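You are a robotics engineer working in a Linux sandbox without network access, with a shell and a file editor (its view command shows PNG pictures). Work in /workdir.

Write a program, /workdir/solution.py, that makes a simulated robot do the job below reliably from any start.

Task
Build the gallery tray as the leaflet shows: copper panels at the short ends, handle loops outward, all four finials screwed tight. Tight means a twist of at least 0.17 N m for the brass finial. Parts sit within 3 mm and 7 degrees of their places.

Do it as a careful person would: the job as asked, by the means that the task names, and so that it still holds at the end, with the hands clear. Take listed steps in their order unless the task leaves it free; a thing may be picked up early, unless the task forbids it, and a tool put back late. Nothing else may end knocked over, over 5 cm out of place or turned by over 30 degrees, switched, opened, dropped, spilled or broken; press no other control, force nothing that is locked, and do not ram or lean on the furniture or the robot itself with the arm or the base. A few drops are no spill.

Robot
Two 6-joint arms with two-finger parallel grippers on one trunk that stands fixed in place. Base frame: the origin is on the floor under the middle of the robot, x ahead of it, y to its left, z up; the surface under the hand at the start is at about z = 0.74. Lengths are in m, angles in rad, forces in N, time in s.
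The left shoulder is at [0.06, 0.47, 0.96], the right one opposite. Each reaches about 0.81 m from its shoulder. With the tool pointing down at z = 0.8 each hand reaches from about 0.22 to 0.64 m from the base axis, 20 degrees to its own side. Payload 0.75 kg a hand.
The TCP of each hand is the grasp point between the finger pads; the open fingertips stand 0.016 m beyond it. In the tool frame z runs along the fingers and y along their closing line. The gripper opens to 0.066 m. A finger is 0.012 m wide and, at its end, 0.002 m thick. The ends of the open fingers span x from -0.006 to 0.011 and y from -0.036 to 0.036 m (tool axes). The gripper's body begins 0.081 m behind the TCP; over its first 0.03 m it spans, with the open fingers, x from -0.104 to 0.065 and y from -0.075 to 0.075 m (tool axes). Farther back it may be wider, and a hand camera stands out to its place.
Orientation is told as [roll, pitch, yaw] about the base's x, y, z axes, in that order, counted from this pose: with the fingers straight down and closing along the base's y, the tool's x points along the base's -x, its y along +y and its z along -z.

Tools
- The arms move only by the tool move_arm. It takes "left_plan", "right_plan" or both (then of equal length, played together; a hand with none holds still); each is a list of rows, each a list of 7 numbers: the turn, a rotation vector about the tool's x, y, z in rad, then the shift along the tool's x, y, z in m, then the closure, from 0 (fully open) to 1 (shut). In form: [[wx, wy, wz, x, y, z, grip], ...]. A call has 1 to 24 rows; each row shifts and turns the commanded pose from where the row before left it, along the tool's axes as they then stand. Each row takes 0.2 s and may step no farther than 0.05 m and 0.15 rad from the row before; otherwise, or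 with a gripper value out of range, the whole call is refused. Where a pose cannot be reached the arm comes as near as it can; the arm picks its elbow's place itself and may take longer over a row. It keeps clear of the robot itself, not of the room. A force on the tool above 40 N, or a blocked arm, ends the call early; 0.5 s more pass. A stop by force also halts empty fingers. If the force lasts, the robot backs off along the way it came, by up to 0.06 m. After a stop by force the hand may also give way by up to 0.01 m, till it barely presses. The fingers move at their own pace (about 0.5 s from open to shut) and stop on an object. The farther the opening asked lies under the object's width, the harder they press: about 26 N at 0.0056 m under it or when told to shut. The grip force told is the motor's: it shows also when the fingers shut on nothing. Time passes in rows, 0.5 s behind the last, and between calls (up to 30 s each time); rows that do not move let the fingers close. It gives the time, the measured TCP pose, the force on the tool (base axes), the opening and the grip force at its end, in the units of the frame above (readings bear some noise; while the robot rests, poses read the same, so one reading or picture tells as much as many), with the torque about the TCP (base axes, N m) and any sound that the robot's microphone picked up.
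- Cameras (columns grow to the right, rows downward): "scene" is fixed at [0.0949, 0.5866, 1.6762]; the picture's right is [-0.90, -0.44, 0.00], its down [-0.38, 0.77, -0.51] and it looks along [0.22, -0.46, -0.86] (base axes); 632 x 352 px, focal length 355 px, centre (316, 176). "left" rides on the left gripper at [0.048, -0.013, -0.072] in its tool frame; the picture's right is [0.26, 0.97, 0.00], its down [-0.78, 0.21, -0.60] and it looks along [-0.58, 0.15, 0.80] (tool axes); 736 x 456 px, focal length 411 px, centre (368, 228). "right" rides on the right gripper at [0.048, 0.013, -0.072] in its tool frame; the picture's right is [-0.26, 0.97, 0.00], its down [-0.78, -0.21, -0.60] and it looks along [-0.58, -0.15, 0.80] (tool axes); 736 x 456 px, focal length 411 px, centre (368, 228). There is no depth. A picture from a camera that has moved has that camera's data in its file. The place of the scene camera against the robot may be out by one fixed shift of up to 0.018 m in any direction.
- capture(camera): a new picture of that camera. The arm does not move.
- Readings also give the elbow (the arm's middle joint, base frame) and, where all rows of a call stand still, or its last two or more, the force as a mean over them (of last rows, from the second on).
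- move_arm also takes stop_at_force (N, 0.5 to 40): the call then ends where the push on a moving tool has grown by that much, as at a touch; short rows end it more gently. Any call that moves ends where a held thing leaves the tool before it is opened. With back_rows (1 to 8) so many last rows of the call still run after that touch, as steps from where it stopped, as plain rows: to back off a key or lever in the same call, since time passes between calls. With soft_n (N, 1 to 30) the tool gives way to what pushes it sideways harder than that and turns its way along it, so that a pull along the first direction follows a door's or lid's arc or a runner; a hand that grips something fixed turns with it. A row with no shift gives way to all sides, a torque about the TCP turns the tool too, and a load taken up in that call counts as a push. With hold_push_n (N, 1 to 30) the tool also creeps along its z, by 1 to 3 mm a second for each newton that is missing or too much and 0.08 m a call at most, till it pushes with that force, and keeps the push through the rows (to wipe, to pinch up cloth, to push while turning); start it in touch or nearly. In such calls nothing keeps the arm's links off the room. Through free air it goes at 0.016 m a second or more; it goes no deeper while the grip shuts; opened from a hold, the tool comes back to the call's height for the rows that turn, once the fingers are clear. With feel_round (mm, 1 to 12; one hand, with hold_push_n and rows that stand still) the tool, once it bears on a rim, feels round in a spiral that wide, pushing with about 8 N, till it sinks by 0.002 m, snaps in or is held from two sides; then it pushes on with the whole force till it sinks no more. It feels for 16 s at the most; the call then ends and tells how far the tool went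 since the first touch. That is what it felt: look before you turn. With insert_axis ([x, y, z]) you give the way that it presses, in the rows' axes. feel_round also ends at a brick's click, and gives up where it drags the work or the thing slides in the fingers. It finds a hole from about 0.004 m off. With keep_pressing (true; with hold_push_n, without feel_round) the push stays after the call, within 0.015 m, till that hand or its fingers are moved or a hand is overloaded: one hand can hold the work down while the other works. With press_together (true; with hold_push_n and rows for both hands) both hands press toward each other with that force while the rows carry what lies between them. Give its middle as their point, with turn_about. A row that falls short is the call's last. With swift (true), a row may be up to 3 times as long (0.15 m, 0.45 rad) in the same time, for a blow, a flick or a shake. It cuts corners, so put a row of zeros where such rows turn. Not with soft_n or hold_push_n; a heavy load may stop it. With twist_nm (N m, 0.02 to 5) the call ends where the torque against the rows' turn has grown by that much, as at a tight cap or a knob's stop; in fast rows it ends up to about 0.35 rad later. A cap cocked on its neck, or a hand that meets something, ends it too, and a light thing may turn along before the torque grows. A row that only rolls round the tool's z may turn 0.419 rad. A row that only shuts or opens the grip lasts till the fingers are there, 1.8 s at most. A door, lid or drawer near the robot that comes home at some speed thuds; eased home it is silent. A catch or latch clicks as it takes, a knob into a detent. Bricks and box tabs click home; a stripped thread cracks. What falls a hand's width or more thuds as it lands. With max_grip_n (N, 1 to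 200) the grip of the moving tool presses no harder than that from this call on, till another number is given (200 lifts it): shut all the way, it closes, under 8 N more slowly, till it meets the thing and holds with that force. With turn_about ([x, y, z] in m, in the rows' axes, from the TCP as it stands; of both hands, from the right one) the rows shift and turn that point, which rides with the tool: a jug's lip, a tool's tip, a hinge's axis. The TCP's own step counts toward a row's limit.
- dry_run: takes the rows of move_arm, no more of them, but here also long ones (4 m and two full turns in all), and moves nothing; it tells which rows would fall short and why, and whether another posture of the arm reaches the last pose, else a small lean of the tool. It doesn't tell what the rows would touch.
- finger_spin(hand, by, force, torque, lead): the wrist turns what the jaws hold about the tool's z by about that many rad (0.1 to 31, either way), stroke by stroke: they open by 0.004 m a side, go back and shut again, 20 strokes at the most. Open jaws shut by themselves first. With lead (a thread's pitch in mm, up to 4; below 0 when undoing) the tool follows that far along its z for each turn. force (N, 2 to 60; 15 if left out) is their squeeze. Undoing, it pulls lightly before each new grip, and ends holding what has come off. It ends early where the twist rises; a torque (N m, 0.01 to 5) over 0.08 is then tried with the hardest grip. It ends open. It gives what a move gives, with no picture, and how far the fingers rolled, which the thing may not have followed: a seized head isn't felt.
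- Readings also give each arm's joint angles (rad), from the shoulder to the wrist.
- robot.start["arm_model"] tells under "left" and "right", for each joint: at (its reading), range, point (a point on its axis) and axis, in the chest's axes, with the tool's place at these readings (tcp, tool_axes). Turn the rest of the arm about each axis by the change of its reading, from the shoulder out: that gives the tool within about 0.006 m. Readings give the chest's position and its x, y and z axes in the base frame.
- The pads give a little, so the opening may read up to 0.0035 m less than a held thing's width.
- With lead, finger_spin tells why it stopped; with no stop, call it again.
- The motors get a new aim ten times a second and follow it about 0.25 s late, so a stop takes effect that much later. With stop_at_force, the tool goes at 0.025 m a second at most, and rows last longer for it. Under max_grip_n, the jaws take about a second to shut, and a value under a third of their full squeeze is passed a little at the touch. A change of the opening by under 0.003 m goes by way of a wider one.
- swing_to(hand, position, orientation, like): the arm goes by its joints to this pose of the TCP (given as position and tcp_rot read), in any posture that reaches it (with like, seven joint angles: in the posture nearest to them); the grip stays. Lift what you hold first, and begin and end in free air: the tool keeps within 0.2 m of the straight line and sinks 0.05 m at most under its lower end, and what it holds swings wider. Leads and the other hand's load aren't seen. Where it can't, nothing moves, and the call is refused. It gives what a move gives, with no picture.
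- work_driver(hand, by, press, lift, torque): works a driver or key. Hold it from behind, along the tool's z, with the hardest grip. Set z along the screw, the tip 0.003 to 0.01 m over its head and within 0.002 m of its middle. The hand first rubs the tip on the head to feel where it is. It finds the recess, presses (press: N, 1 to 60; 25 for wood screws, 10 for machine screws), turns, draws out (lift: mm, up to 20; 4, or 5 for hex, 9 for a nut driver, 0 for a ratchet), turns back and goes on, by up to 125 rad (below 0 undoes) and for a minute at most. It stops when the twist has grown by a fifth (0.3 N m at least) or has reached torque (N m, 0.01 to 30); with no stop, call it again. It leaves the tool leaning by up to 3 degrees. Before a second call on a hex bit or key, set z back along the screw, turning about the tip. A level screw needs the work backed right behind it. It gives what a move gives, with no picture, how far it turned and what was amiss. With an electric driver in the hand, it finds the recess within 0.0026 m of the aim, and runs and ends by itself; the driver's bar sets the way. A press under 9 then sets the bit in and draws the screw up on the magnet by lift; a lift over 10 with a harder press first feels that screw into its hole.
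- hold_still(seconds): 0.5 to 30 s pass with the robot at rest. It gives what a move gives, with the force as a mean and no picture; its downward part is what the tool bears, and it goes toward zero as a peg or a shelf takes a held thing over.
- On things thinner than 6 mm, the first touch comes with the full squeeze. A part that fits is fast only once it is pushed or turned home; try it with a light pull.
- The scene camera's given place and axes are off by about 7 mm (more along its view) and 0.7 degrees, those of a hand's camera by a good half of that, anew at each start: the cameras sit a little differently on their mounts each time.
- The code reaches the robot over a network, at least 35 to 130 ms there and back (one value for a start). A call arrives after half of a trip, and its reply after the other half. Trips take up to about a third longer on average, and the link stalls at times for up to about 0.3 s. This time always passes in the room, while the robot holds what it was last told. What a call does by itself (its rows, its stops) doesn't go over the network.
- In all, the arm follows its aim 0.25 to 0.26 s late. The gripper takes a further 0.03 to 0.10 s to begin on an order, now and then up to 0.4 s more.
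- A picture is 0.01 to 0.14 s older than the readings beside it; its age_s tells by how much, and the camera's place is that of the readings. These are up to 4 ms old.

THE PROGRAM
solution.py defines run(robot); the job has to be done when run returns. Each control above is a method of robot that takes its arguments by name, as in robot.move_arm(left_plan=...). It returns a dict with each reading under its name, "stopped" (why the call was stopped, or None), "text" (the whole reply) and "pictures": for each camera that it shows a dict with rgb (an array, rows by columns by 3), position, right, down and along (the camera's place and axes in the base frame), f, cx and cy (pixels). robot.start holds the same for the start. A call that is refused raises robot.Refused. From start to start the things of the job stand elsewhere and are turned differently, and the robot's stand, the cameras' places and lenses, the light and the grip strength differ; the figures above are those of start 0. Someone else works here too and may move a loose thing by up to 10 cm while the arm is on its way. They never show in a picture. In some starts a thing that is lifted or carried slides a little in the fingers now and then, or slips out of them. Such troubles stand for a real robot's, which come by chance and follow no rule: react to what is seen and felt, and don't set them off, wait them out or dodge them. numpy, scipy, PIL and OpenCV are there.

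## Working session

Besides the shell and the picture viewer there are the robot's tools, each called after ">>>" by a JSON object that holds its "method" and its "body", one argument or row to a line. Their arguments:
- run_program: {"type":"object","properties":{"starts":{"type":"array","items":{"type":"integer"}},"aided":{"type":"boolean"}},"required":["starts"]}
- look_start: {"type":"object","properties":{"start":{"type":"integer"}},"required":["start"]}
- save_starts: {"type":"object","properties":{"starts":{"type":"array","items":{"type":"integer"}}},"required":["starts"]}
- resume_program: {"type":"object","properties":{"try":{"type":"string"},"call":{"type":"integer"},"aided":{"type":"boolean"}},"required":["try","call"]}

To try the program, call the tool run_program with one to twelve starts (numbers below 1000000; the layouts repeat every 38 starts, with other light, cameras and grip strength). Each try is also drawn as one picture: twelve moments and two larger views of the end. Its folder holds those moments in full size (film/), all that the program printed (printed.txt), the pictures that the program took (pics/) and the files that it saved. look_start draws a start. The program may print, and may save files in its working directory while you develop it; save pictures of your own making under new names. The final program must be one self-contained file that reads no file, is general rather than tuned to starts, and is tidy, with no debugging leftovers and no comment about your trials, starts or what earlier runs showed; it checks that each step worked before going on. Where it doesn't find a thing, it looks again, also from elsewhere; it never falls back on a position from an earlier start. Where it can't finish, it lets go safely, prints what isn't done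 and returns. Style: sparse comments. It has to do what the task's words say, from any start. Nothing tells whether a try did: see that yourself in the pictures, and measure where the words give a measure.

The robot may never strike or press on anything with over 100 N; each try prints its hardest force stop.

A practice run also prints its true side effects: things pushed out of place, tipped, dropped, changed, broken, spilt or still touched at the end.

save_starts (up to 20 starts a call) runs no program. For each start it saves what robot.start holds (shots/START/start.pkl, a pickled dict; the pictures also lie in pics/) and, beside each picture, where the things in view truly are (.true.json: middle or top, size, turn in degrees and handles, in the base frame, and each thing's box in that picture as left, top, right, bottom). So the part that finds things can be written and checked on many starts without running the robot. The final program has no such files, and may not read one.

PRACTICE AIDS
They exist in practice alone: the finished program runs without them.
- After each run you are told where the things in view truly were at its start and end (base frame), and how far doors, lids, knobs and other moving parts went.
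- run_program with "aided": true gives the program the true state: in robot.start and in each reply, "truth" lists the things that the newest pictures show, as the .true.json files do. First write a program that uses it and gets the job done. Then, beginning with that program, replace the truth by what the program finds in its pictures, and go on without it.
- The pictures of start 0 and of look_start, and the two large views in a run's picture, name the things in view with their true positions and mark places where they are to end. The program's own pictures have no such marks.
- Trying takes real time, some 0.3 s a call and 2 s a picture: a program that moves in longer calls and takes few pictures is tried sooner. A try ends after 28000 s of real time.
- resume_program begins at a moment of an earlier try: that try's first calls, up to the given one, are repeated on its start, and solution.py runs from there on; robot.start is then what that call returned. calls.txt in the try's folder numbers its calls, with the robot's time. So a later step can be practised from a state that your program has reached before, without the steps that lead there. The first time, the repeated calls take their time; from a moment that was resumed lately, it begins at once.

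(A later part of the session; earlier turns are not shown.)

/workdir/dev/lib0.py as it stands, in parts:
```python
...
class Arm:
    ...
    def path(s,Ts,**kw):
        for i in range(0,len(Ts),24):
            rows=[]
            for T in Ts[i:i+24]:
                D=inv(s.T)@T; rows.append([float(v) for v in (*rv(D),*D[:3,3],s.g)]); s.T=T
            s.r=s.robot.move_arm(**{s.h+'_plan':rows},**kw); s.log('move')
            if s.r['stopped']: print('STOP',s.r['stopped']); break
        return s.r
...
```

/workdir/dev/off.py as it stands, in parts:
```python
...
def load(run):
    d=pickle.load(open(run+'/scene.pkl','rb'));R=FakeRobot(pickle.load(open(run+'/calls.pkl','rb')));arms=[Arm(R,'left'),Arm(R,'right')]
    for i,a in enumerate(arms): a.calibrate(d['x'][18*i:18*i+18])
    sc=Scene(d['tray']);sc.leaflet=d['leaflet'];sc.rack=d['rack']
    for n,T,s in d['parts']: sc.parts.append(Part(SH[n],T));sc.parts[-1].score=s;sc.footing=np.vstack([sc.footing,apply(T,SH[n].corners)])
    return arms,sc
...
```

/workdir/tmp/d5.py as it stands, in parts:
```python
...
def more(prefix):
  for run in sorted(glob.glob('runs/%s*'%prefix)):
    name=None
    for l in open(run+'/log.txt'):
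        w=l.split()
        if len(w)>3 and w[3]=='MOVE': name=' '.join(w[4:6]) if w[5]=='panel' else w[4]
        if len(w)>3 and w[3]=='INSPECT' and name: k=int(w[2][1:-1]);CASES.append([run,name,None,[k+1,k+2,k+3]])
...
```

>>> {"method": "run_program", "body": {
  "starts": [199,202,208,214,217,219,220,222,223,224,225,227]
}}

```text
start 199: the program ran to its end; ended at 1966 s after 1214 calls; force stops 0; side effects: none; picture: runs/024_start199/film.png
truly, at the start (base frame, m): oblong tray middle [0.364, 0.019, 0.777], turned -94.0 degrees; grooved post middle [0.55, 0.119, 0.76], turned 158.0 degrees; grooved post middle [0.425, 0.225, 0.76], turned -50.0 degrees; grooved post middle [0.295, 0.203, 0.76], turned -1.0 degrees; grooved post middle [0.308, 0.541, 0.76], turned 103.0 degrees; grooved post middle [0.545, 0.262, 0.76], turned 71.0 degrees; grooved post middle [0.306, 0.312, 0.76], turned 88.0 degrees; brass panel middle [0.405, 0.467, 0.772], turned 9.0 degrees; brass panel middle [0.417, 0.396, 0.772], turned 9.0 degrees; brass panel middle [0.422, 0.361, 0.772], turned 9.0 degrees; brass panel middle [0.434, 0.29, 0.772], turned 9.0 degrees; copper panel middle [0.411, 0.432, 0.772], turned 9.0 degrees; copper panel middle [0.428, 0.325, 0.772], turned 9.0 degrees; wooden rail middle [0.208, 0.026, 0.744], turned -92.0 degrees; wooden rail middle [0.489, 0.029, 0.744], turned -89.0 degrees; loop handle middle [0.29, -0.191, 0.752], turned -99.0 degrees
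truly, at the end (base frame, m): oblong tray middle [0.378, 0.014, 0.777], turned -96.0 degrees; grooved post middle [0.453, 0.132, 0.77], turned -6.0 degrees; grooved post middle [0.315, 0.021, 0.77], turned -6.0 degrees; grooved post middle [0.439, 0.008, 0.77], turned -6.0 degrees; grooved post middle [0.328, 0.145, 0.77], turned -6.0 degrees; brass panel middle [0.432, -0.055, 0.77], turned 84.0 degrees; brass panel middle [0.321, 0.082, 0.77], turned -96.0 degrees; brass panel middle [0.446, 0.07, 0.77], turned -96.0 degrees; brass panel middle [0.308, -0.041, 0.77], turned -96.0 degrees; copper panel middle [0.363, -0.11, 0.77], turned -7.0 degrees; wooden rail middle [0.315, 0.021, 0.794], turned -96.0 degrees; wooden rail middle [0.44, 0.008, 0.794], turned -96.0 degrees; loop handle middle [0.362, -0.13, 0.802], turned -96.0 degrees; loop handle middle [0.392, 0.158, 0.802], turned 84.0 degrees; brass finial middle [0.302, -0.103, 0.818], turned 24.0 degrees; brass finial middle [0.329, 0.145, 0.818], turned 165.0 degrees

start 202: the program ran to its end; ended at 1756 s after 1188 calls; force stops 0; side effects: none; picture: runs/024_start202/film.png
truly, at the start (base frame, m): oblong tray middle [0.439, -0.052, 0.777], turned -88.0 degrees; grooved post middle [0.264, 0.419, 0.76], turned 133.0 degrees; grooved post middle [0.366, 0.475, 0.76], turned 100.0 degrees; grooved post middle [0.321, 0.183, 0.76], turned -111.0 degrees; grooved post middle [0.26, 0.169, 0.76], turned -129.0 degrees; grooved post middle [0.313, 0.364, 0.76], turned 12.0 degrees; grooved post middle [0.462, 0.136, 0.76], turned 37.0 degrees; brass panel middle [0.4, 0.374, 0.772], turned 30.0 degrees; brass panel middle [0.436, 0.311, 0.772], turned 30.0 degrees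; brass panel middle [0.454, 0.28, 0.772], turned 30.0 degrees; brass panel middle [0.489, 0.217, 0.772], turned 30.0 degrees; copper panel middle [0.418, 0.342, 0.772], turned 30.0 degrees; copper panel middle [0.471, 0.248, 0.772], turned 30.0 degrees; wooden rail middle [0.292, -0.012, 0.744], turned -85.0 degrees; wooden rail middle [0.586, -0.022, 0.744], turned 82.0 degrees; loop handle middle [0.35, -0.267, 0.752], turned -86.0 degrees
truly, at the end (base frame, m): oblong tray middle [0.361, -0.066, 0.777], turned -96.0 degrees; grooved post middle [0.423, -0.072, 0.77], turned -6.0 degrees; grooved post middle [0.41, -0.196, 0.77], turned 174.0 degrees; grooved post middle [0.312, 0.065, 0.77], turned 174.0 degrees; grooved post middle [0.286, -0.183, 0.77], turned -96.0 degrees; grooved post middle [0.299, -0.059, 0.77], turned -6.0 degrees; brass panel middle [0.417, -0.134, 0.77], turned -96.0 degrees; brass panel middle [0.306, 0.004, 0.77], turned -96.0 degrees; brass panel middle [0.43, -0.011, 0.77], turned -96.0 degrees; copper panel middle [0.375, 0.059, 0.77], turned -7.0 degrees; wooden rail middle [0.298, -0.059, 0.794], turned -96.0 degrees; wooden rail middle [0.424, -0.072, 0.794], turned 84.0 degrees; loop handle middle [0.377, 0.077, 0.802], turned 84.0 degrees; loop handle middle [0.347, -0.209, 0.802], turned -96.0 degrees; brass finial middle [0.41, -0.197, 0.818], turned 47.0 degrees; brass finial middle [0.436, 0.052, 0.818], turned -62.0 degrees

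start 208: the program ran to its end; ended at 1646 s after 1090 calls; force stops 0; side effects: none; picture: runs/024_start208/film.png
truly, at the start (base frame, m): oblong tray middle [0.381, -0.106, 0.777], turned -87.0 degrees; grooved post middle [0.216, 0.206, 0.76], turned 72.0 degrees; grooved post middle [0.37, 0.333, 0.76], turned 15.0 degrees; grooved post middle [0.326, 0.401, 0.76], turned 132.0 degrees; grooved post middle [0.345, 0.105, 0.76], turned -113.0 degrees; grooved post middle [0.28, 0.168, 0.76], turned 36.0 degrees; grooved post middle [0.274, 0.333, 0.76], turned -98.0 degrees; brass panel middle [0.497, 0.307, 0.772], turned -9.0 degrees; brass panel middle [0.486, 0.235, 0.772], turned -9.0 degrees; brass panel middle [0.48, 0.2, 0.772], turned -9.0 degrees; brass panel middle [0.469, 0.129, 0.772], turned -9.0 degrees; copper panel middle [0.491, 0.271, 0.772], turned -9.0 degrees; copper panel middle [0.475, 0.164, 0.772], turned -9.0 degrees; wooden rail middle [0.234, -0.099, 0.744], turned 89.0 degrees; wooden rail middle [0.513, -0.068, 0.744], turned -91.0 degrees; loop handle middle [0.334, -0.336, 0.752], turned -69.0 degrees
truly, at the end (base frame, m): oblong tray middle [0.367, -0.065, 0.777], turned -81.0 degrees; grooved post middle [0.284, 0.048, 0.77], turned 104.0 degrees; grooved post middle [0.408, 0.068, 0.77], turned 4.0 degrees; grooved post middle [0.326, -0.199, 0.77], turned 99.0 degrees; grooved post middle [0.448, -0.179, 0.77], turned -81.0 degrees; grooved post middle [0.428, -0.055, 0.77], turned 100.0 degrees; grooved post middle [0.305, -0.076, 0.77], turned 9.0 degrees; brass panel middle [0.438, -0.118, 0.77], turned -81.0 degrees; brass panel middle [0.295, -0.015, 0.77], turned -80.0 degrees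; brass panel middle [0.418, 0.006, 0.77], turned -80.0 degrees; brass panel middle [0.316, -0.138, 0.77], turned -81.0 degrees; copper panel middle [0.387, -0.189, 0.77], turned 9.0 degrees; copper panel middle [0.346, 0.059, 0.77], turned 9.0 degrees; wooden rail middle [0.304, -0.076, 0.794], turned 99.0 degrees; wooden rail middle [0.428, -0.055, 0.794], turned -81.0 degrees; loop handle middle [0.343, 0.077, 0.802], turned 99.0 degrees

start 214: the program ran to its end; ended at 1592 s after 1041 calls; force stops 0; side effects: none; picture: runs/024_start214/film.png
truly, at the start (base frame, m): oblong tray middle [0.371, -0.022, 0.777], turned -93.0 degrees; grooved post middle [0.578, 0.043, 0.76], turned -16.0 degrees; grooved post middle [0.3, 0.276, 0.76], turned -108.0 degrees; grooved post middle [0.594, 0.413, 0.76], turned 23.0 degrees; grooved post middle [0.269, 0.203, 0.76], turned 124.0 degrees; grooved post middle [0.564, 0.185, 0.76], turned 90.0 degrees; grooved post middle [0.25, 0.449, 0.76], turned 179.0 degrees; brass panel middle [0.395, 0.378, 0.772], turned -1.0 degrees; brass panel middle [0.393, 0.306, 0.772], turned -1.0 degrees; brass panel middle [0.393, 0.27, 0.772], turned -1.0 degrees; brass panel middle [0.391, 0.198, 0.772], turned -1.0 degrees; copper panel middle [0.394, 0.342, 0.772], turned -1.0 degrees; copper panel middle [0.392, 0.234, 0.772], turned -1.0 degrees; wooden rail middle [0.229, -0.061, 0.744], turned -83.0 degrees; wooden rail middle [0.509, -0.018, 0.744], turned -94.0 degrees; loop handle middle [0.277, -0.262, 0.752], turned 85.0 degrees
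truly, at the end (base frame, m): oblong tray middle [0.389, -0.019, 0.777], turned -92.0 degrees; grooved post middle [0.447, -0.146, 0.77], turned -92.0 degrees; grooved post middle [0.33, 0.108, 0.77], turned 178.0 degrees; grooved post middle [0.326, -0.016, 0.77], turned -92.0 degrees; grooved post middle [0.322, -0.141, 0.77], turned 88.0 degrees; grooved post middle [0.451, -0.021, 0.77], turned -92.0 degrees; brass panel middle [0.328, 0.046, 0.77], turned -92.0 degrees; brass panel middle [0.453, 0.042, 0.77], turned -92.0 degrees; brass panel middle [0.323, -0.079, 0.77], turned -92.0 degrees; brass panel middle [0.448, -0.084, 0.77], turned 88.0 degrees; copper panel middle [0.384, -0.143, 0.77], turned 178.0 degrees; copper panel middle [0.392, 0.106, 0.77], turned -2.0 degrees; wooden rail middle [0.326, -0.017, 0.794], turned -92.0 degrees; wooden rail middle [0.452, -0.021, 0.794], turned -92.0 degrees; loop handle middle [0.384, -0.163, 0.802], turned -92.0 degrees; loop handle middle [0.394, 0.126, 0.802], turned 88.0 degrees

start 217: the program ran to its end; ended at 1839 s after 1143 calls; force stops 0; side effects: none; picture: runs/024_start217/film.png
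truly, at the start (base frame, m): oblong tray middle [0.369, 0.09, 0.777], turned -91.0 degrees; grooved post middle [0.251, 0.255, 0.76], turned 45.0 degrees; grooved post middle [0.521, 0.241, 0.76], turned 79.0 degrees; grooved post middle [0.264, 0.511, 0.76], turned 143.0 degrees; grooved post middle [0.304, 0.402, 0.76], turned 170.0 degrees; grooved post middle [0.576, 0.366, 0.76], turned -48.0 degrees; grooved post middle [0.312, 0.305, 0.76], turned 102.0 degrees; brass panel middle [0.399, 0.475, 0.772], turned 14.0 degrees; brass panel middle [0.417, 0.405, 0.772], turned 14.0 degrees; brass panel middle [0.425, 0.37, 0.772], turned 14.0 degrees; brass panel middle [0.443, 0.3, 0.772], turned 14.0 degrees; copper panel middle [0.408, 0.44, 0.772], turned 14.0 degrees; copper panel middle [0.434, 0.335, 0.772], turned 14.0 degrees; wooden rail middle [0.235, -0.011, 0.744], turned -94.0 degrees; wooden rail middle [0.51, 0.027, 0.744], turned -93.0 degrees; loop handle middle [0.332, -0.21, 0.752], turned -82.0 degrees
truly, at the end (base frame, m): oblong tray middle [0.388, 0.077, 0.777], turned -93.0 degrees; grooved post middle [0.334, 0.206, 0.77], turned -3.0 degrees; grooved post middle [0.443, -0.051, 0.77], turned -178.0 degrees; grooved post middle [0.326, 0.081, 0.77], turned 87.0 degrees; grooved post middle [0.451, 0.074, 0.77], turned 87.0 degrees; brass panel middle [0.454, 0.137, 0.77], turned -93.0 degrees; brass panel middle [0.329, 0.144, 0.77], turned -94.0 degrees; brass panel middle [0.447, 0.012, 0.77], turned -94.0 degrees; wooden rail middle [0.451, 0.073, 0.794], turned -93.0 degrees; wooden rail middle [0.326, 0.082, 0.794], turned 86.0 degrees; loop handle middle [0.38, -0.066, 0.802], turned -93.0 degrees; loop handle middle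 [0.397, 0.222, 0.802], turned 87.0 degrees; brass finial middle [0.318, -0.044, 0.818], turned 17.0 degrees; brass finial middle [0.458, 0.198, 0.818], turned 137.0 degrees; brass finial middle [0.333, 0.206, 0.818], turned -59.0 degrees; brass finial middle [0.443, -0.051, 0.818], turned 122.0 degrees

start 219: the program ran to its end; ended at 1620 s after 1015 calls; force stops 0; side effects: none; picture: runs/024_start219/film.png
truly, at the start (base frame, m): oblong tray middle [0.418, 0.103, 0.777], turned -91.0 degrees; grooved post middle [0.306, 0.388, 0.76], turned 137.0 degrees; grooved post middle [0.297, 0.306, 0.76], turned 171.0 degrees; grooved post middle [0.339, 0.336, 0.76], turned 152.0 degrees; grooved post middle [0.403, 0.587, 0.76], turned 5.0 degrees; grooved post middle [0.59, 0.314, 0.76], turned 128.0 degrees; grooved post middle [0.328, 0.547, 0.76], turned -174.0 degrees; brass panel middle [0.523, 0.527, 0.772], turned -7.0 degrees; brass panel middle [0.514, 0.456, 0.772], turned -7.0 degrees; brass panel middle [0.51, 0.42, 0.772], turned -7.0 degrees; brass panel middle [0.501, 0.348, 0.772], turned -7.0 degrees; copper panel middle [0.518, 0.491, 0.772], turned -7.0 degrees; copper panel middle [0.505, 0.384, 0.772], turned -7.0 degrees; wooden rail middle [0.271, 0.132, 0.744], turned -93.0 degrees; wooden rail middle [0.568, 0.023, 0.744], turned -91.0 degrees; loop handle middle [0.324, -0.14, 0.752], turned 170.0 degrees
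truly, at the end (base frame, m): oblong tray middle [0.343, 0.108, 0.777], turned -88.0 degrees; grooved post middle [0.276, 0.23, 0.77], turned -177.0 degrees; grooved post middle [0.406, 0.11, 0.77], turned 92.0 degrees; grooved post middle [0.281, 0.105, 0.77], turned -88.0 degrees; grooved post middle [0.287, -0.02, 0.77], turned 92.0 degrees; grooved post middle [0.411, -0.014, 0.77], turned -88.0 degrees; brass panel middle [0.279, 0.167, 0.77], turned -88.0 degrees; brass panel middle [0.404, 0.172, 0.77], turned -88.0 degrees; brass panel middle [0.409, 0.048, 0.77], turned 92.0 degrees; brass panel middle [0.284, 0.042, 0.77], turned -88.0 degrees; copper panel middle [0.339, 0.232, 0.77], turned 2.0 degrees; copper panel middle [0.35, -0.018, 0.77], turned -177.0 degrees; wooden rail middle [0.28, 0.105, 0.794], turned -88.0 degrees; wooden rail middle [0.407, 0.11, 0.794], turned -87.0 degrees; loop handle middle [0.338, 0.252, 0.802], turned 92.0 degrees; loop handle middle [0.351, -0.036, 0.802], turned -88.0 degrees

start 220: the program ran to its end; ended at 1468 s after 944 calls; force stops 0; side effects: none; picture: runs/024_start220/film.png
truly, at the start (base frame, m): oblong tray middle [0.39, 0.075, 0.777], turned -93.0 degrees; grooved post middle [0.314, 0.511, 0.76], turned -70.0 degrees; grooved post middle [0.548, 0.389, 0.76], turned 44.0 degrees; grooved post middle [0.339, 0.419, 0.76], turned 79.0 degrees; grooved post middle [0.551, 0.294, 0.76], turned 172.0 degrees; grooved post middle [0.358, 0.54, 0.76], turned 37.0 degrees; grooved post middle [0.293, 0.461, 0.76], turned -79.0 degrees; brass panel middle [0.439, 0.447, 0.772], turned -4.0 degrees; brass panel middle [0.433, 0.375, 0.772], turned -4.0 degrees; brass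 panel middle [0.43, 0.34, 0.772], turned -4.0 degrees; brass panel middle [0.425, 0.268, 0.772], turned -4.0 degrees; copper panel middle [0.436, 0.411, 0.772], turned -4.0 degrees; copper panel middle [0.428, 0.304, 0.772], turned -4.0 degrees; wooden rail middle [0.223, 0.067, 0.744], turned -98.0 degrees; wooden rail middle [0.519, 0.124, 0.744], turned -91.0 degrees; loop handle middle [0.279, -0.153, 0.752], turned -106.0 degrees
truly, at the end (base frame, m): oblong tray middle [0.386, 0.077, 0.777], turned -92.0 degrees; grooved post middle [0.329, 0.204, 0.77], turned -92.0 degrees; grooved post middle [0.319, -0.046, 0.77], turned -2.0 degrees; grooved post middle [0.324, 0.079, 0.77], turned -2.0 degrees; grooved post middle [0.449, 0.074, 0.77], turned 87.0 degrees; grooved post middle [0.444, -0.051, 0.77], turned -2.0 degrees; brass panel middle [0.447, 0.011, 0.77], turned 88.0 degrees; brass panel middle [0.321, 0.017, 0.77], turned -92.0 degrees; brass panel middle [0.327, 0.141, 0.77], turned -92.0 degrees; brass panel middle [0.452, 0.136, 0.77], turned -92.0 degrees; copper panel middle [0.381, -0.049, 0.77], turned 178.0 degrees; copper panel middle [0.392, 0.202, 0.77], turned -2.0 degrees; wooden rail middle [0.324, 0.08, 0.794], turned -92.0 degrees; wooden rail middle [0.45, 0.074, 0.794], turned -92.0 degrees; loop handle middle [0.381, -0.068, 0.802], turned -92.0 degrees; loop handle middle [0.392, 0.22, 0.802], turned 88.0 degrees

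start 222: the program ran to its end; ended at 1774 s after 1101 calls; force stops 0; side effects: none; picture: runs/024_start222/film.png
truly, at the start (base frame, m): oblong tray middle [0.384, 0.034, 0.777], turned -86.0 degrees; grooved post middle [0.232, 0.415, 0.76], turned -87.0 degrees; grooved post middle [0.399, 0.223, 0.76], turned -89.0 degrees; grooved post middle [0.523, 0.554, 0.76], turned -77.0 degrees; grooved post middle [0.557, 0.278, 0.76], turned 0.0 degrees; grooved post middle [0.459, 0.231, 0.76], turned 89.0 degrees; brass panel middle [0.415, 0.461, 0.772], turned -2.0 degrees; brass panel middle [0.413, 0.389, 0.772], turned -2.0 degrees; brass panel middle [0.412, 0.353, 0.772], turned -2.0 degrees; brass panel middle [0.41, 0.281, 0.772], turned -2.0 degrees; copper panel middle [0.414, 0.425, 0.772], turned -2.0 degrees; copper panel middle [0.411, 0.317, 0.772], turned -2.0 degrees; wooden rail middle [0.213, -0.005, 0.744], turned 94.0 degrees; wooden rail middle [0.518, 0.022, 0.744], turned -95.0 degrees; loop handle middle [0.276, -0.201, 0.752], turned 98.0 degrees; loop handle middle [0.293, -0.364, 0.752], turned 62.0 degrees
truly, at the end (base frame, m): oblong tray middle [0.374, 0.033, 0.777], turned -87.0 degrees; grooved post middle [0.317, -0.094, 0.77], turned 95.0 degrees; grooved post middle [0.305, 0.155, 0.77], turned -176.0 degrees; grooved post middle [0.442, -0.088, 0.77], turned 92.0 degrees; grooved post middle [0.437, 0.036, 0.77], turned -87.0 degrees; grooved post middle [0.311, 0.03, 0.77], turned 0.0 degrees; brass panel middle [0.433, 0.099, 0.77], turned -87.0 degrees; brass panel middle [0.439, -0.026, 0.77], turned 93.0 degrees; brass panel middle [0.309, 0.093, 0.77], turned -87.0 degrees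; brass panel middle [0.314, -0.032, 0.77], turned -87.0 degrees; copper panel middle [0.368, 0.158, 0.77], turned 3.0 degrees; wooden rail middle [0.311, 0.03, 0.794], turned 93.0 degrees; wooden rail middle [0.436, 0.037, 0.794], turned -87.0 degrees; loop handle middle [0.382, -0.11, 0.802], turned -87.0 degrees; loop handle middle [0.368, 0.177, 0.802], turned 93.0 degrees; brass finial middle [0.305, 0.155, 0.818], turned 134.0 degrees

start 223: the program ran to its end; ended at 1615 s after 1050 calls; force stops 0; side effects: none; picture: runs/024_start223/film.png
truly, at the start (base frame, m): oblong tray middle [0.359, -0.048, 0.777], turned -89.0 degrees; grooved post middle [0.28, 0.221, 0.76], turned 119.0 degrees; grooved post middle [0.525, 0.476, 0.76], turned -46.0 degrees; grooved post middle [0.463, 0.177, 0.76], turned 136.0 degrees; grooved post middle [0.355, 0.337, 0.76], turned 117.0 degrees; grooved post middle [0.443, 0.529, 0.76], turned 173.0 degrees; grooved post middle [0.31, 0.467, 0.76], turned 158.0 degrees; brass panel middle [0.437, 0.406, 0.772], turned 6.0 degrees; brass panel middle [0.445, 0.335, 0.772], turned 6.0 degrees; brass panel middle [0.449, 0.299, 0.772], turned 6.0 degrees; brass panel middle [0.457, 0.227, 0.772], turned 6.0 degrees; copper panel middle [0.441, 0.371, 0.772], turned 6.0 degrees; copper panel middle [0.453, 0.263, 0.772], turned 6.0 degrees; wooden rail middle [0.205, -0.064, 0.744], turned -95.0 degrees; wooden rail middle [0.512, -0.047, 0.744], turned -81.0 degrees; loop handle middle [0.272, -0.256, 0.752], turned -89.0 degrees
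truly, at the end (base frame, m): oblong tray middle [0.387, -0.046, 0.777], turned -87.0 degrees; grooved post middle [0.449, -0.042, 0.77], turned -87.0 degrees; grooved post middle [0.325, -0.048, 0.77], turned -177.0 degrees; grooved post middle [0.456, -0.167, 0.77], turned 3.0 degrees; grooved post middle [0.318, 0.076, 0.77], turned 93.0 degrees; grooved post middle [0.331, -0.173, 0.77], turned -87.0 degrees; brass panel middle [0.321, 0.014, 0.77], turned -87.0 degrees; brass panel middle [0.446, 0.02, 0.77], turned -87.0 degrees; brass panel middle [0.452, -0.105, 0.77], turned 93.0 degrees; brass panel middle [0.327, -0.11, 0.77], turned -87.0 degrees; copper panel middle [0.392, -0.171, 0.77], turned -177.0 degrees; copper panel middle [0.38, 0.08, 0.77], turned 3.0 degrees; wooden rail middle [0.325, -0.049, 0.794], turned -87.0 degrees; wooden rail middle [0.45, -0.043, 0.794], turned -87.0 degrees; loop handle middle [0.393, -0.19, 0.802], turned -87.0 degrees; loop handle middle [0.38, 0.099, 0.802], turned 93.0 degrees

start 224: the program ran to its end; ended at 2154 s after 1000 calls; force stops 0; side effects: none; picture: runs/024_start224/film.png
truly, at the start (base frame, m): oblong tray middle [0.361, 0.053, 0.777], turned -91.0 degrees; grooved post middle [0.343, 0.456, 0.76], turned -19.0 degrees; grooved post middle [0.212, 0.379, 0.76], turned -162.0 degrees; grooved post middle [0.571, 0.43, 0.76], turned -10.0 degrees; grooved post middle [0.551, 0.257, 0.76], turned 67.0 degrees; grooved post middle [0.34, 0.287, 0.76], turned -61.0 degrees; grooved post middle [0.222, 0.227, 0.76], turned 108.0 degrees; brass panel middle [0.472, 0.421, 0.772], turned -13.0 degrees; brass panel middle [0.456, 0.35, 0.772], turned -13.0 degrees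; brass panel middle [0.448, 0.315, 0.772], turned -13.0 degrees; brass panel middle [0.432, 0.245, 0.772], turned -13.0 degrees; copper panel middle [0.464, 0.385, 0.772], turned -13.0 degrees; copper panel middle [0.44, 0.28, 0.772], turned -13.0 degrees; wooden rail middle [0.219, 0.032, 0.744], turned -82.0 degrees; wooden rail middle [0.503, 0.063, 0.744], turned -84.0 degrees; loop handle middle [0.292, -0.19, 0.752], turned -95.0 degrees
truly, at the end (base frame, m): oblong tray middle [0.361, 0.053, 0.777], turned -91.0 degrees; grooved post middle [0.302, 0.18, 0.77], turned -92.0 degrees; grooved post middle [0.298, 0.055, 0.77], turned 88.0 degrees; grooved post middle [0.426, 0.177, 0.77], turned -2.0 degrees; grooved post middle [0.295, -0.07, 0.77], turned -1.0 degrees; grooved post middle [0.423, 0.052, 0.77], turned -2.0 degrees; grooved post middle [0.186, 0.201, 0.75], turned 117.0 degrees; brass panel middle [0.472, 0.421, 0.772], turned -13.0 degrees; brass panel middle [0.456, 0.35, 0.772], turned -13.0 degrees; brass panel middle [0.448, 0.315, 0.772], turned -13.0 degrees; brass panel middle [0.432, 0.245, 0.772], turned -13.0 degrees; copper panel middle [0.464, 0.385, 0.772], turned -13.0 degrees; copper panel middle [0.44, 0.28, 0.772], turned -13.0 degrees; wooden rail middle [0.219, 0.032, 0.744], turned -82.0 degrees; wooden rail middle [0.503, 0.063, 0.744], turned -84.0 degrees; loop handle middle [0.292, -0.19, 0.752], turned -95.0 degrees
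Stopped: a post could not be found. Not done: 1 x post, 4 x brass panel, 2 x copper panel, 2 x rail, 2 x handle, 4 x finial

start 225: the program ran to its end; ended at 1586 s after 988 calls; force stops 0; side effects: none; picture: runs/024_start225/film.png
truly, at the start (base frame, m): oblong tray middle [0.399, -0.006, 0.777], turned -92.0 degrees; grooved post middle [0.296, 0.328, 0.76], turned 92.0 degrees; grooved post middle [0.253, 0.477, 0.76], turned 62.0 degrees; grooved post middle [0.551, 0.342, 0.76], turned 26.0 degrees; grooved post middle [0.329, 0.283, 0.76], turned -94.0 degrees; grooved post middle [0.532, 0.502, 0.76], turned -114.0 degrees; grooved post middle [0.293, 0.244, 0.76], turned -75.0 degrees; brass panel middle [0.397, 0.412, 0.772], turned 28.0 degrees; brass panel middle [0.431, 0.349, 0.772], turned 28.0 degrees; brass panel middle [0.448, 0.317, 0.772], turned 28.0 degrees; brass panel middle [0.482, 0.253, 0.772], turned 28.0 degrees; copper panel middle [0.414, 0.38, 0.772], turned 28.0 degrees; copper panel middle [0.465, 0.285, 0.772], turned 28.0 degrees; wooden rail middle [0.266, -0.039, 0.744], turned -88.0 degrees; wooden rail middle [0.575, 0.06, 0.744], turned -101.0 degrees; loop handle middle [0.324, -0.227, 0.752], turned -89.0 degrees
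truly, at the end (base frame, m): oblong tray middle [0.393, -0.005, 0.777], turned -92.0 degrees; grooved post middle [0.327, -0.128, 0.77], turned 178.0 degrees; grooved post middle [0.331, -0.003, 0.77], turned -94.0 degrees; grooved post middle [0.459, 0.118, 0.77], turned -92.0 degrees; grooved post middle [0.335, 0.121, 0.77], turned 178.0 degrees; grooved post middle [0.456, -0.008, 0.77], turned 90.0 degrees; brass panel middle [0.333, 0.059, 0.77], turned -92.0 degrees; brass panel middle [0.458, 0.055, 0.77], turned -92.0 degrees; brass panel middle [0.453, -0.07, 0.77], turned 88.0 degrees; brass panel middle [0.329, -0.065, 0.77], turned -91.0 degrees; copper panel middle [0.389, -0.13, 0.77], turned 178.0 degrees; copper panel middle [0.397, 0.119, 0.77], turned -2.0 degrees; wooden rail middle [0.331, -0.003, 0.794], turned -92.0 degrees; wooden rail middle [0.456, -0.007, 0.794], turned -92.0 degrees; loop handle middle [0.397, 0.139, 0.802], turned 88.0 degrees; loop handle middle [0.388, -0.15, 0.802], turned -92.0 degrees

start 227: the program ran to its end; ended at 1660 s after 1100 calls; force stops 0; side effects: none; picture: runs/024_start227/film.png
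truly, at the start (base frame, m): oblong tray middle [0.479, 0.051, 0.777], turned -89.0 degrees; grooved post middle [0.439, 0.373, 0.76], turned -5.0 degrees; grooved post middle [0.704, 0.359, 0.76], turned 99.0 degrees; grooved post middle [0.572, 0.544, 0.76], turned -130.0 degrees; grooved post middle [0.35, 0.323, 0.76], turned 24.0 degrees; grooved post middle [0.432, 0.526, 0.76], turned -112.0 degrees; grooved post middle [0.616, 0.227, 0.76], turned 3.0 degrees; brass panel middle [0.552, 0.461, 0.772], turned -2.0 degrees; brass panel middle [0.55, 0.389, 0.772], turned -2.0 degrees; brass panel middle [0.549, 0.353, 0.772], turned -2.0 degrees; brass panel middle [0.546, 0.281, 0.772], turned -2.0 degrees; copper panel middle [0.551, 0.425, 0.772], turned -2.0 degrees; copper panel middle [0.547, 0.317, 0.772], turned -2.0 degrees; wooden rail middle [0.352, 0.093, 0.744], turned 89.0 degrees; wooden rail middle [0.607, 0.046, 0.744], turned -92.0 degrees; loop handle middle [0.409, -0.23, 0.752], turned -123.0 degrees
truly, at the end (base frame, m): oblong tray middle [0.423, 0.016, 0.777], turned -85.0 degrees; grooved post middle [0.361, 0.011, 0.77], turned -85.0 degrees; grooved post middle [0.473, 0.147, 0.77], turned -175.0 degrees; grooved post middle [0.349, 0.135, 0.77], turned 96.0 degrees; grooved post middle [0.485, 0.023, 0.77], turned 95.0 degrees; grooved post middle [0.372, -0.114, 0.77], turned -85.0 degrees; brass panel middle [0.356, 0.074, 0.77], turned -85.0 degrees; brass panel middle [0.366, -0.051, 0.77], turned -85.0 degrees; brass panel middle [0.479, 0.085, 0.77], turned -84.0 degrees; brass panel middle [0.492, -0.039, 0.77], turned 95.0 degrees; copper panel middle [0.436, -0.107, 0.77], turned 6.0 degrees; wooden rail middle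 [0.361, 0.011, 0.794], turned 95.0 degrees; wooden rail middle [0.485, 0.023, 0.794], turned -84.0 degrees; loop handle middle [0.437, -0.128, 0.802], turned -85.0 degrees; loop handle middle [0.409, 0.161, 0.802], turned 95.0 degrees; brass finial middle [0.372, -0.114, 0.818], turned -22.0 degrees
```

```bash
cd /workdir; ls runs/024_start199 runs/024_start199/film; python3 -c "
import cv2;print(cv2.imread('runs/024_start199/film.png').shape)"; head -c 600 runs/024_start224/calls.txt; grep -n -i "stop\|thud" runs/024_start224/calls.txt | head; ls runs/024_start224/pics | wc -l
```

```text
runs/024_start199:
calls.txt
film
film.png
pics
printed.txt
solution.py

runs/024_start199/film:
00_0s.png
01_47s.png
02_102s.png
03_200s.png
04_314s.png
05_492s.png
06_675s.png
07_876s.png
08_1081s.png
09_1331s.png
10_1643s.png
11_1966s.png
(1000, 1280, 3)
1 1.5 s swing_to
2 3.5 s swing_to
3 6.4 s move_arm
4 6.8 s capture
5 8.7 s move_arm
6 9.1 s capture
7 12.3 s move_arm
8 12.7 s capture
9 14.8 s move_arm
10 15.3 s capture
11 19.7 s move_arm
12 20.1 s capture
13 27.2 s move_arm
14 27.6 s capture
15 30.2 s move_arm
16 30.6 s capture
17 34.8 s move_arm
18 35.2 s capture
19 37.2 s move_arm
20 37.6 s capture
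21 41.4 s move_arm
22 44.7 s move_arm
23 45.1 s capture
24 46.8 s move_arm
25 47.2 s capture
26 49.4 s move_arm
27 49.8 s capture
28 51.9 s move_arm
29 52.4 s capture
30 56.2 s move_arm
31 56.6 s capture
32 61.2 s move_arm
33 61.6 s capture
34 802
```

View /workdir/runs/024_start224/film.png

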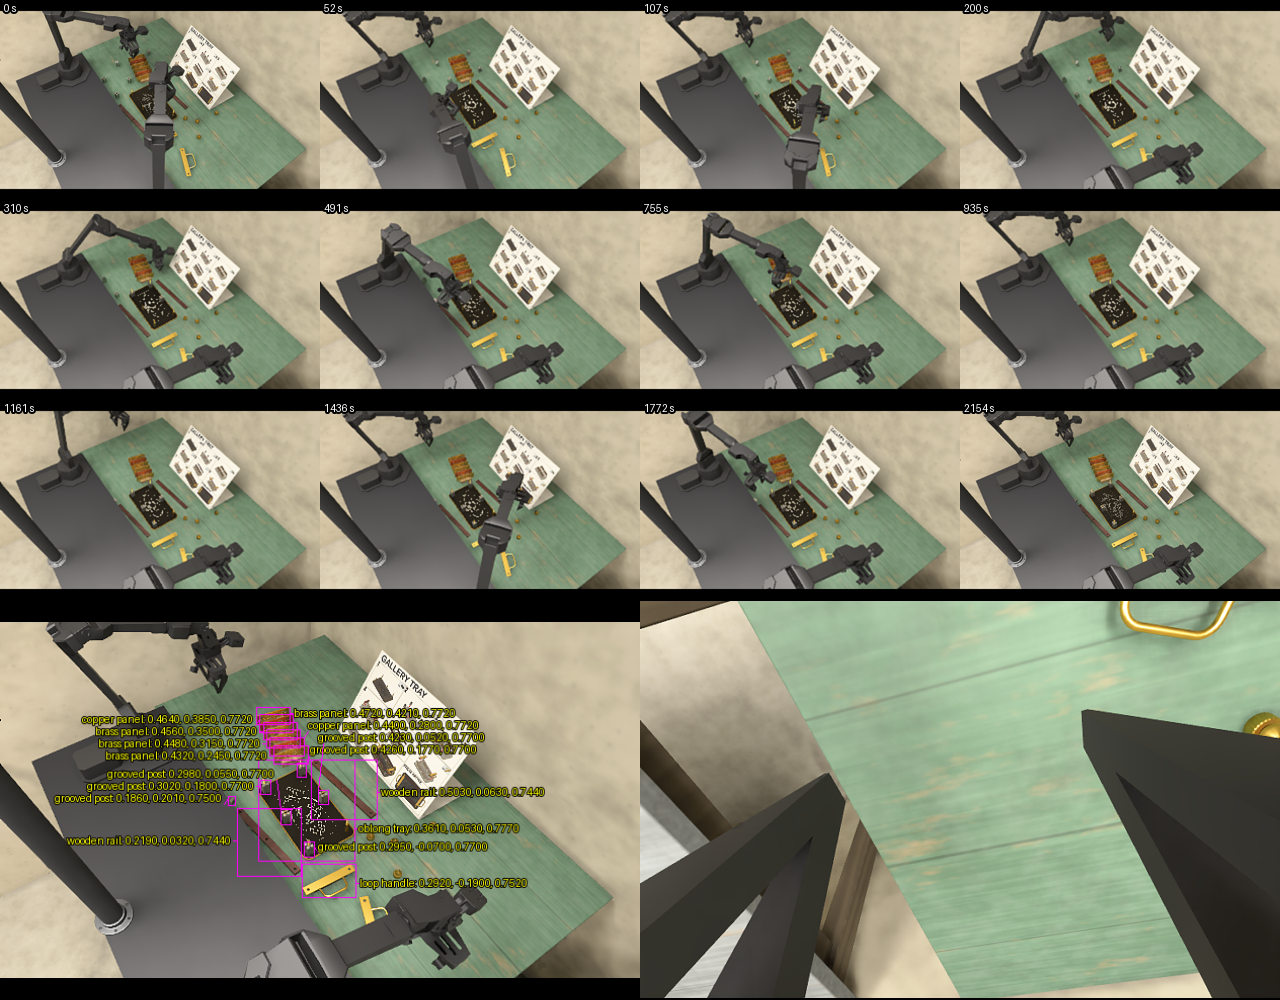

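```bash
cd /workdir && ls runs/024_start224/pics | sed -n 100,104p; cat $(ls runs/024_start224/pics/*.json | sed -n 60p) | head -c 500; cat > tmp/g8.py <<'E'
import sys,glob,json,cv2,os,numpy as np
run=sys.argv[1];P=np.array(eval(sys.argv[2]));lo,hi=int(sys.argv[3]),int(sys.argv[4]);ims=[]
for f in sorted(glob.glob('runs/%s/pics/*t.json'%run),key=lambda g:int(os.path.basename(g).split('_')[0])):
    n=int(os.path.basename(f).split('_')[0]);d=json.load(open(f))
    if not lo<=n<=hi: continue
    v=P-d['position'];c=np.array([v@d['right'],v@d['down'],v@d['along']]);uv=c[:2]/c[2]*411+[368,228]
    if 0<c[2]<.4 and 0<uv[0]<736 and 0<uv[1]<300:
        im=cv2.getRectSubPix(cv2.imread(f[:-4]+'png'),(160,160),tuple(uv.tolist()));cv2.putText(im,str(n),(3,15),0,.5,(0,255,255),1);ims.append(im)
print(len(ims));ims=ims[:40];ims+=[ims[0]*0]*(-len(ims)%8)
cv2.imwrite('tmp/a.png',np.vstack([np.hstack(ims[i:i+8]) for i in range(0,len(ims),8)]))
E
python3 tmp/g8.py 024_start224 "[.186,.201,.75]" 0 420
```

```text
1021_left.png
1024_right.json
1024_right.png
1027_left.json
1027_left.png
{"position": [0.3654, -0.0308, 0.9259], "right": [-0.5997, 0.7825, 0.1674], "down": [0.4307, 0.1393, 0.8917], "along": [0.6745, 0.6068, -0.4205], "f": 410.9, "cx": 368.0, "cy": 228.0, "age_s": 0.021}18
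```

View /workdir/tmp/a.png

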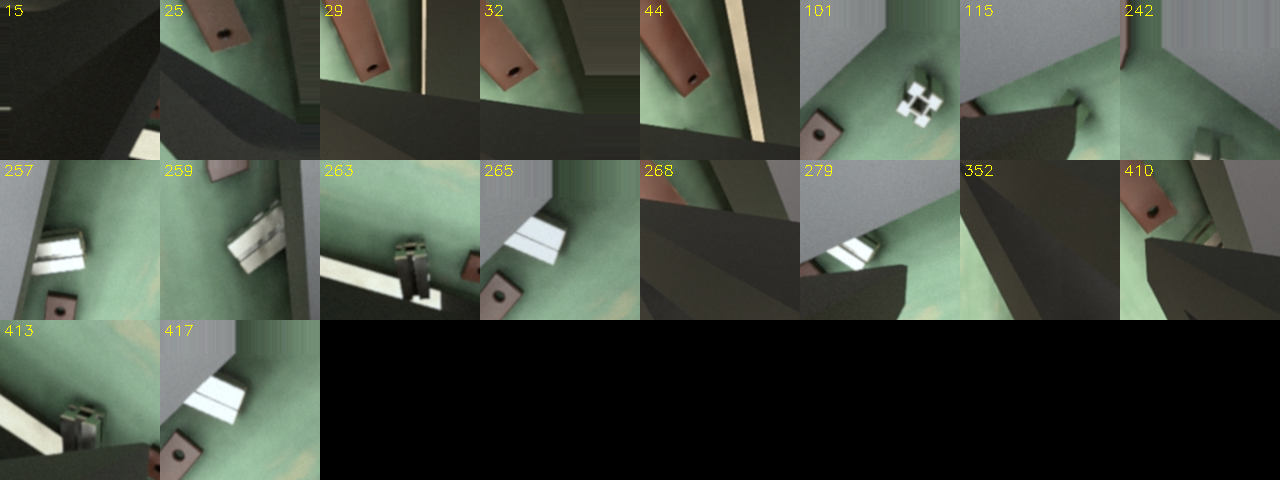

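```bash
cd /workdir && cat > tmp/ends.py <<'E'
import sys,glob,json,cv2,os,numpy as np
ims=[]
for run in sorted(glob.glob('runs/%s*'%sys.argv[1])):
    im=cv2.imread(sorted(glob.glob(run+'/film/*.png'))[-1]);s=im.shape[1]/640
    l=np.log(im.astype(np.float32)+6);m=((l[...,0]-l[...,1]<-.7)&(l[...,2]>l[...,1])&(im[...,2]>120));v,u=np.nonzero(m);c=(float(np.percentile(u,[3,97]).mean()),float(np.percentile(v,[3,97]).mean()))
    im=cv2.resize(cv2.getRectSubPix(im,(int(130*s),int(120*s)),c),(312,288),interpolation=cv2.INTER_CUBIC);cv2.putText(im,run.split('start')[1],(3,15),0,.5,(0,0,255),1);ims.append(im)
ims+=[ims[0]*0]*(-len(ims)%4)
cv2.imwrite('tmp/a.png',np.vstack([np.hstack(ims[i:i+4]) for i in range(0,len(ims),4)]))
E
python3 tmp/ends.py 024
```

```text
(no output)
```

View /workdir/tmp/a.png

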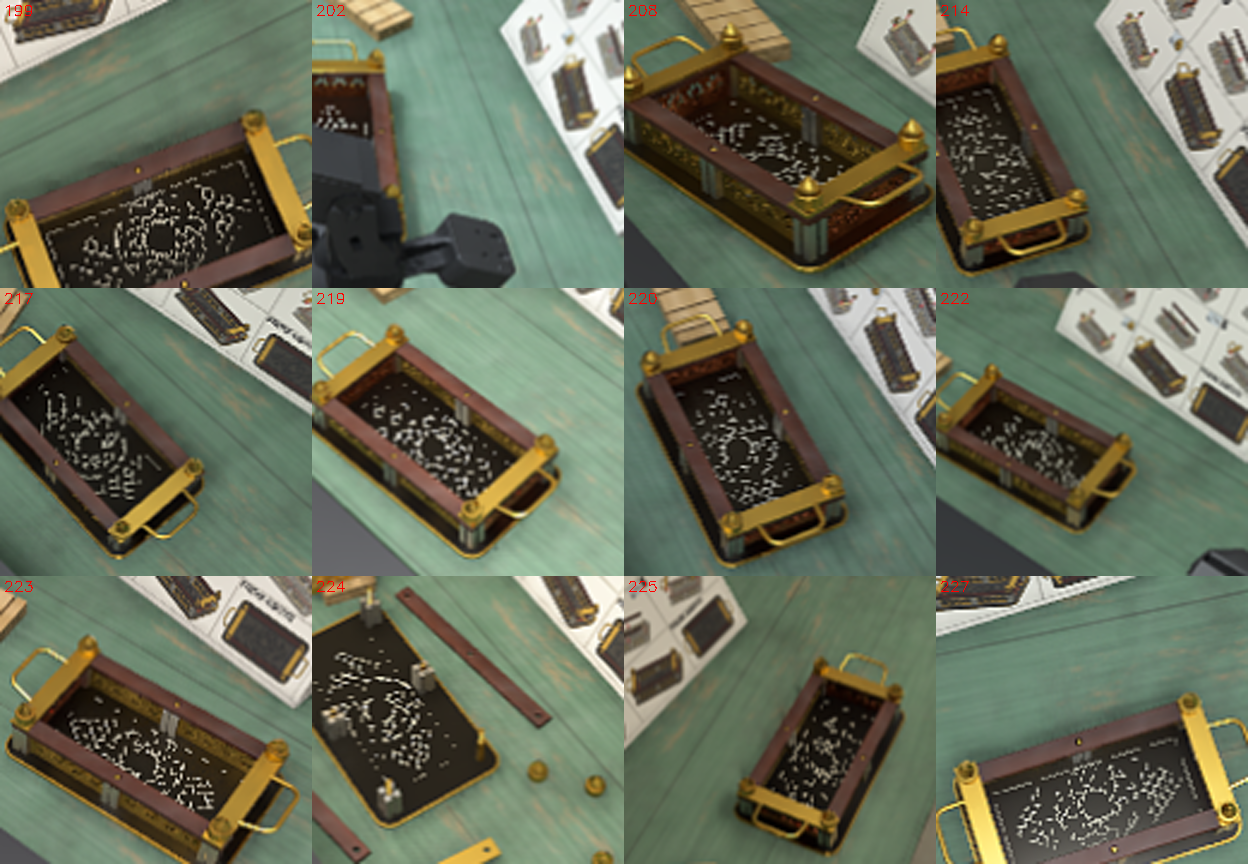

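```bash
cd /workdir && ls runs/024_start224/pics | grep png | sort -n | awk -F_ '$1>232 && $1<270' | tr '\n' ' '; python3 - <<'E'
import cv2,numpy as np,glob,json
F=[f for n in range(240,266) for f in glob.glob('runs/024_start224/pics/%d_*.png'%n)][:9]
ims=[cv2.putText(cv2.resize(cv2.imread(f),None,fx=.58,fy=.58,interpolation=cv2.INTER_AREA),f[-13:],(3,15),0,.5,(0,255,255),1) for f in F];ims+=[ims[0]*0]*(-len(ims)%3)
cv2.imwrite('tmp/a.png',np.vstack([np.hstack(ims[i:i+3]) for i in range(0,len(ims),3)]))
E
```

```text
240_left.png 242_left.png 247_left.png 255_left.png 257_left.png 259_left.png 263_left.png 265_left.png 268_right.png 
```

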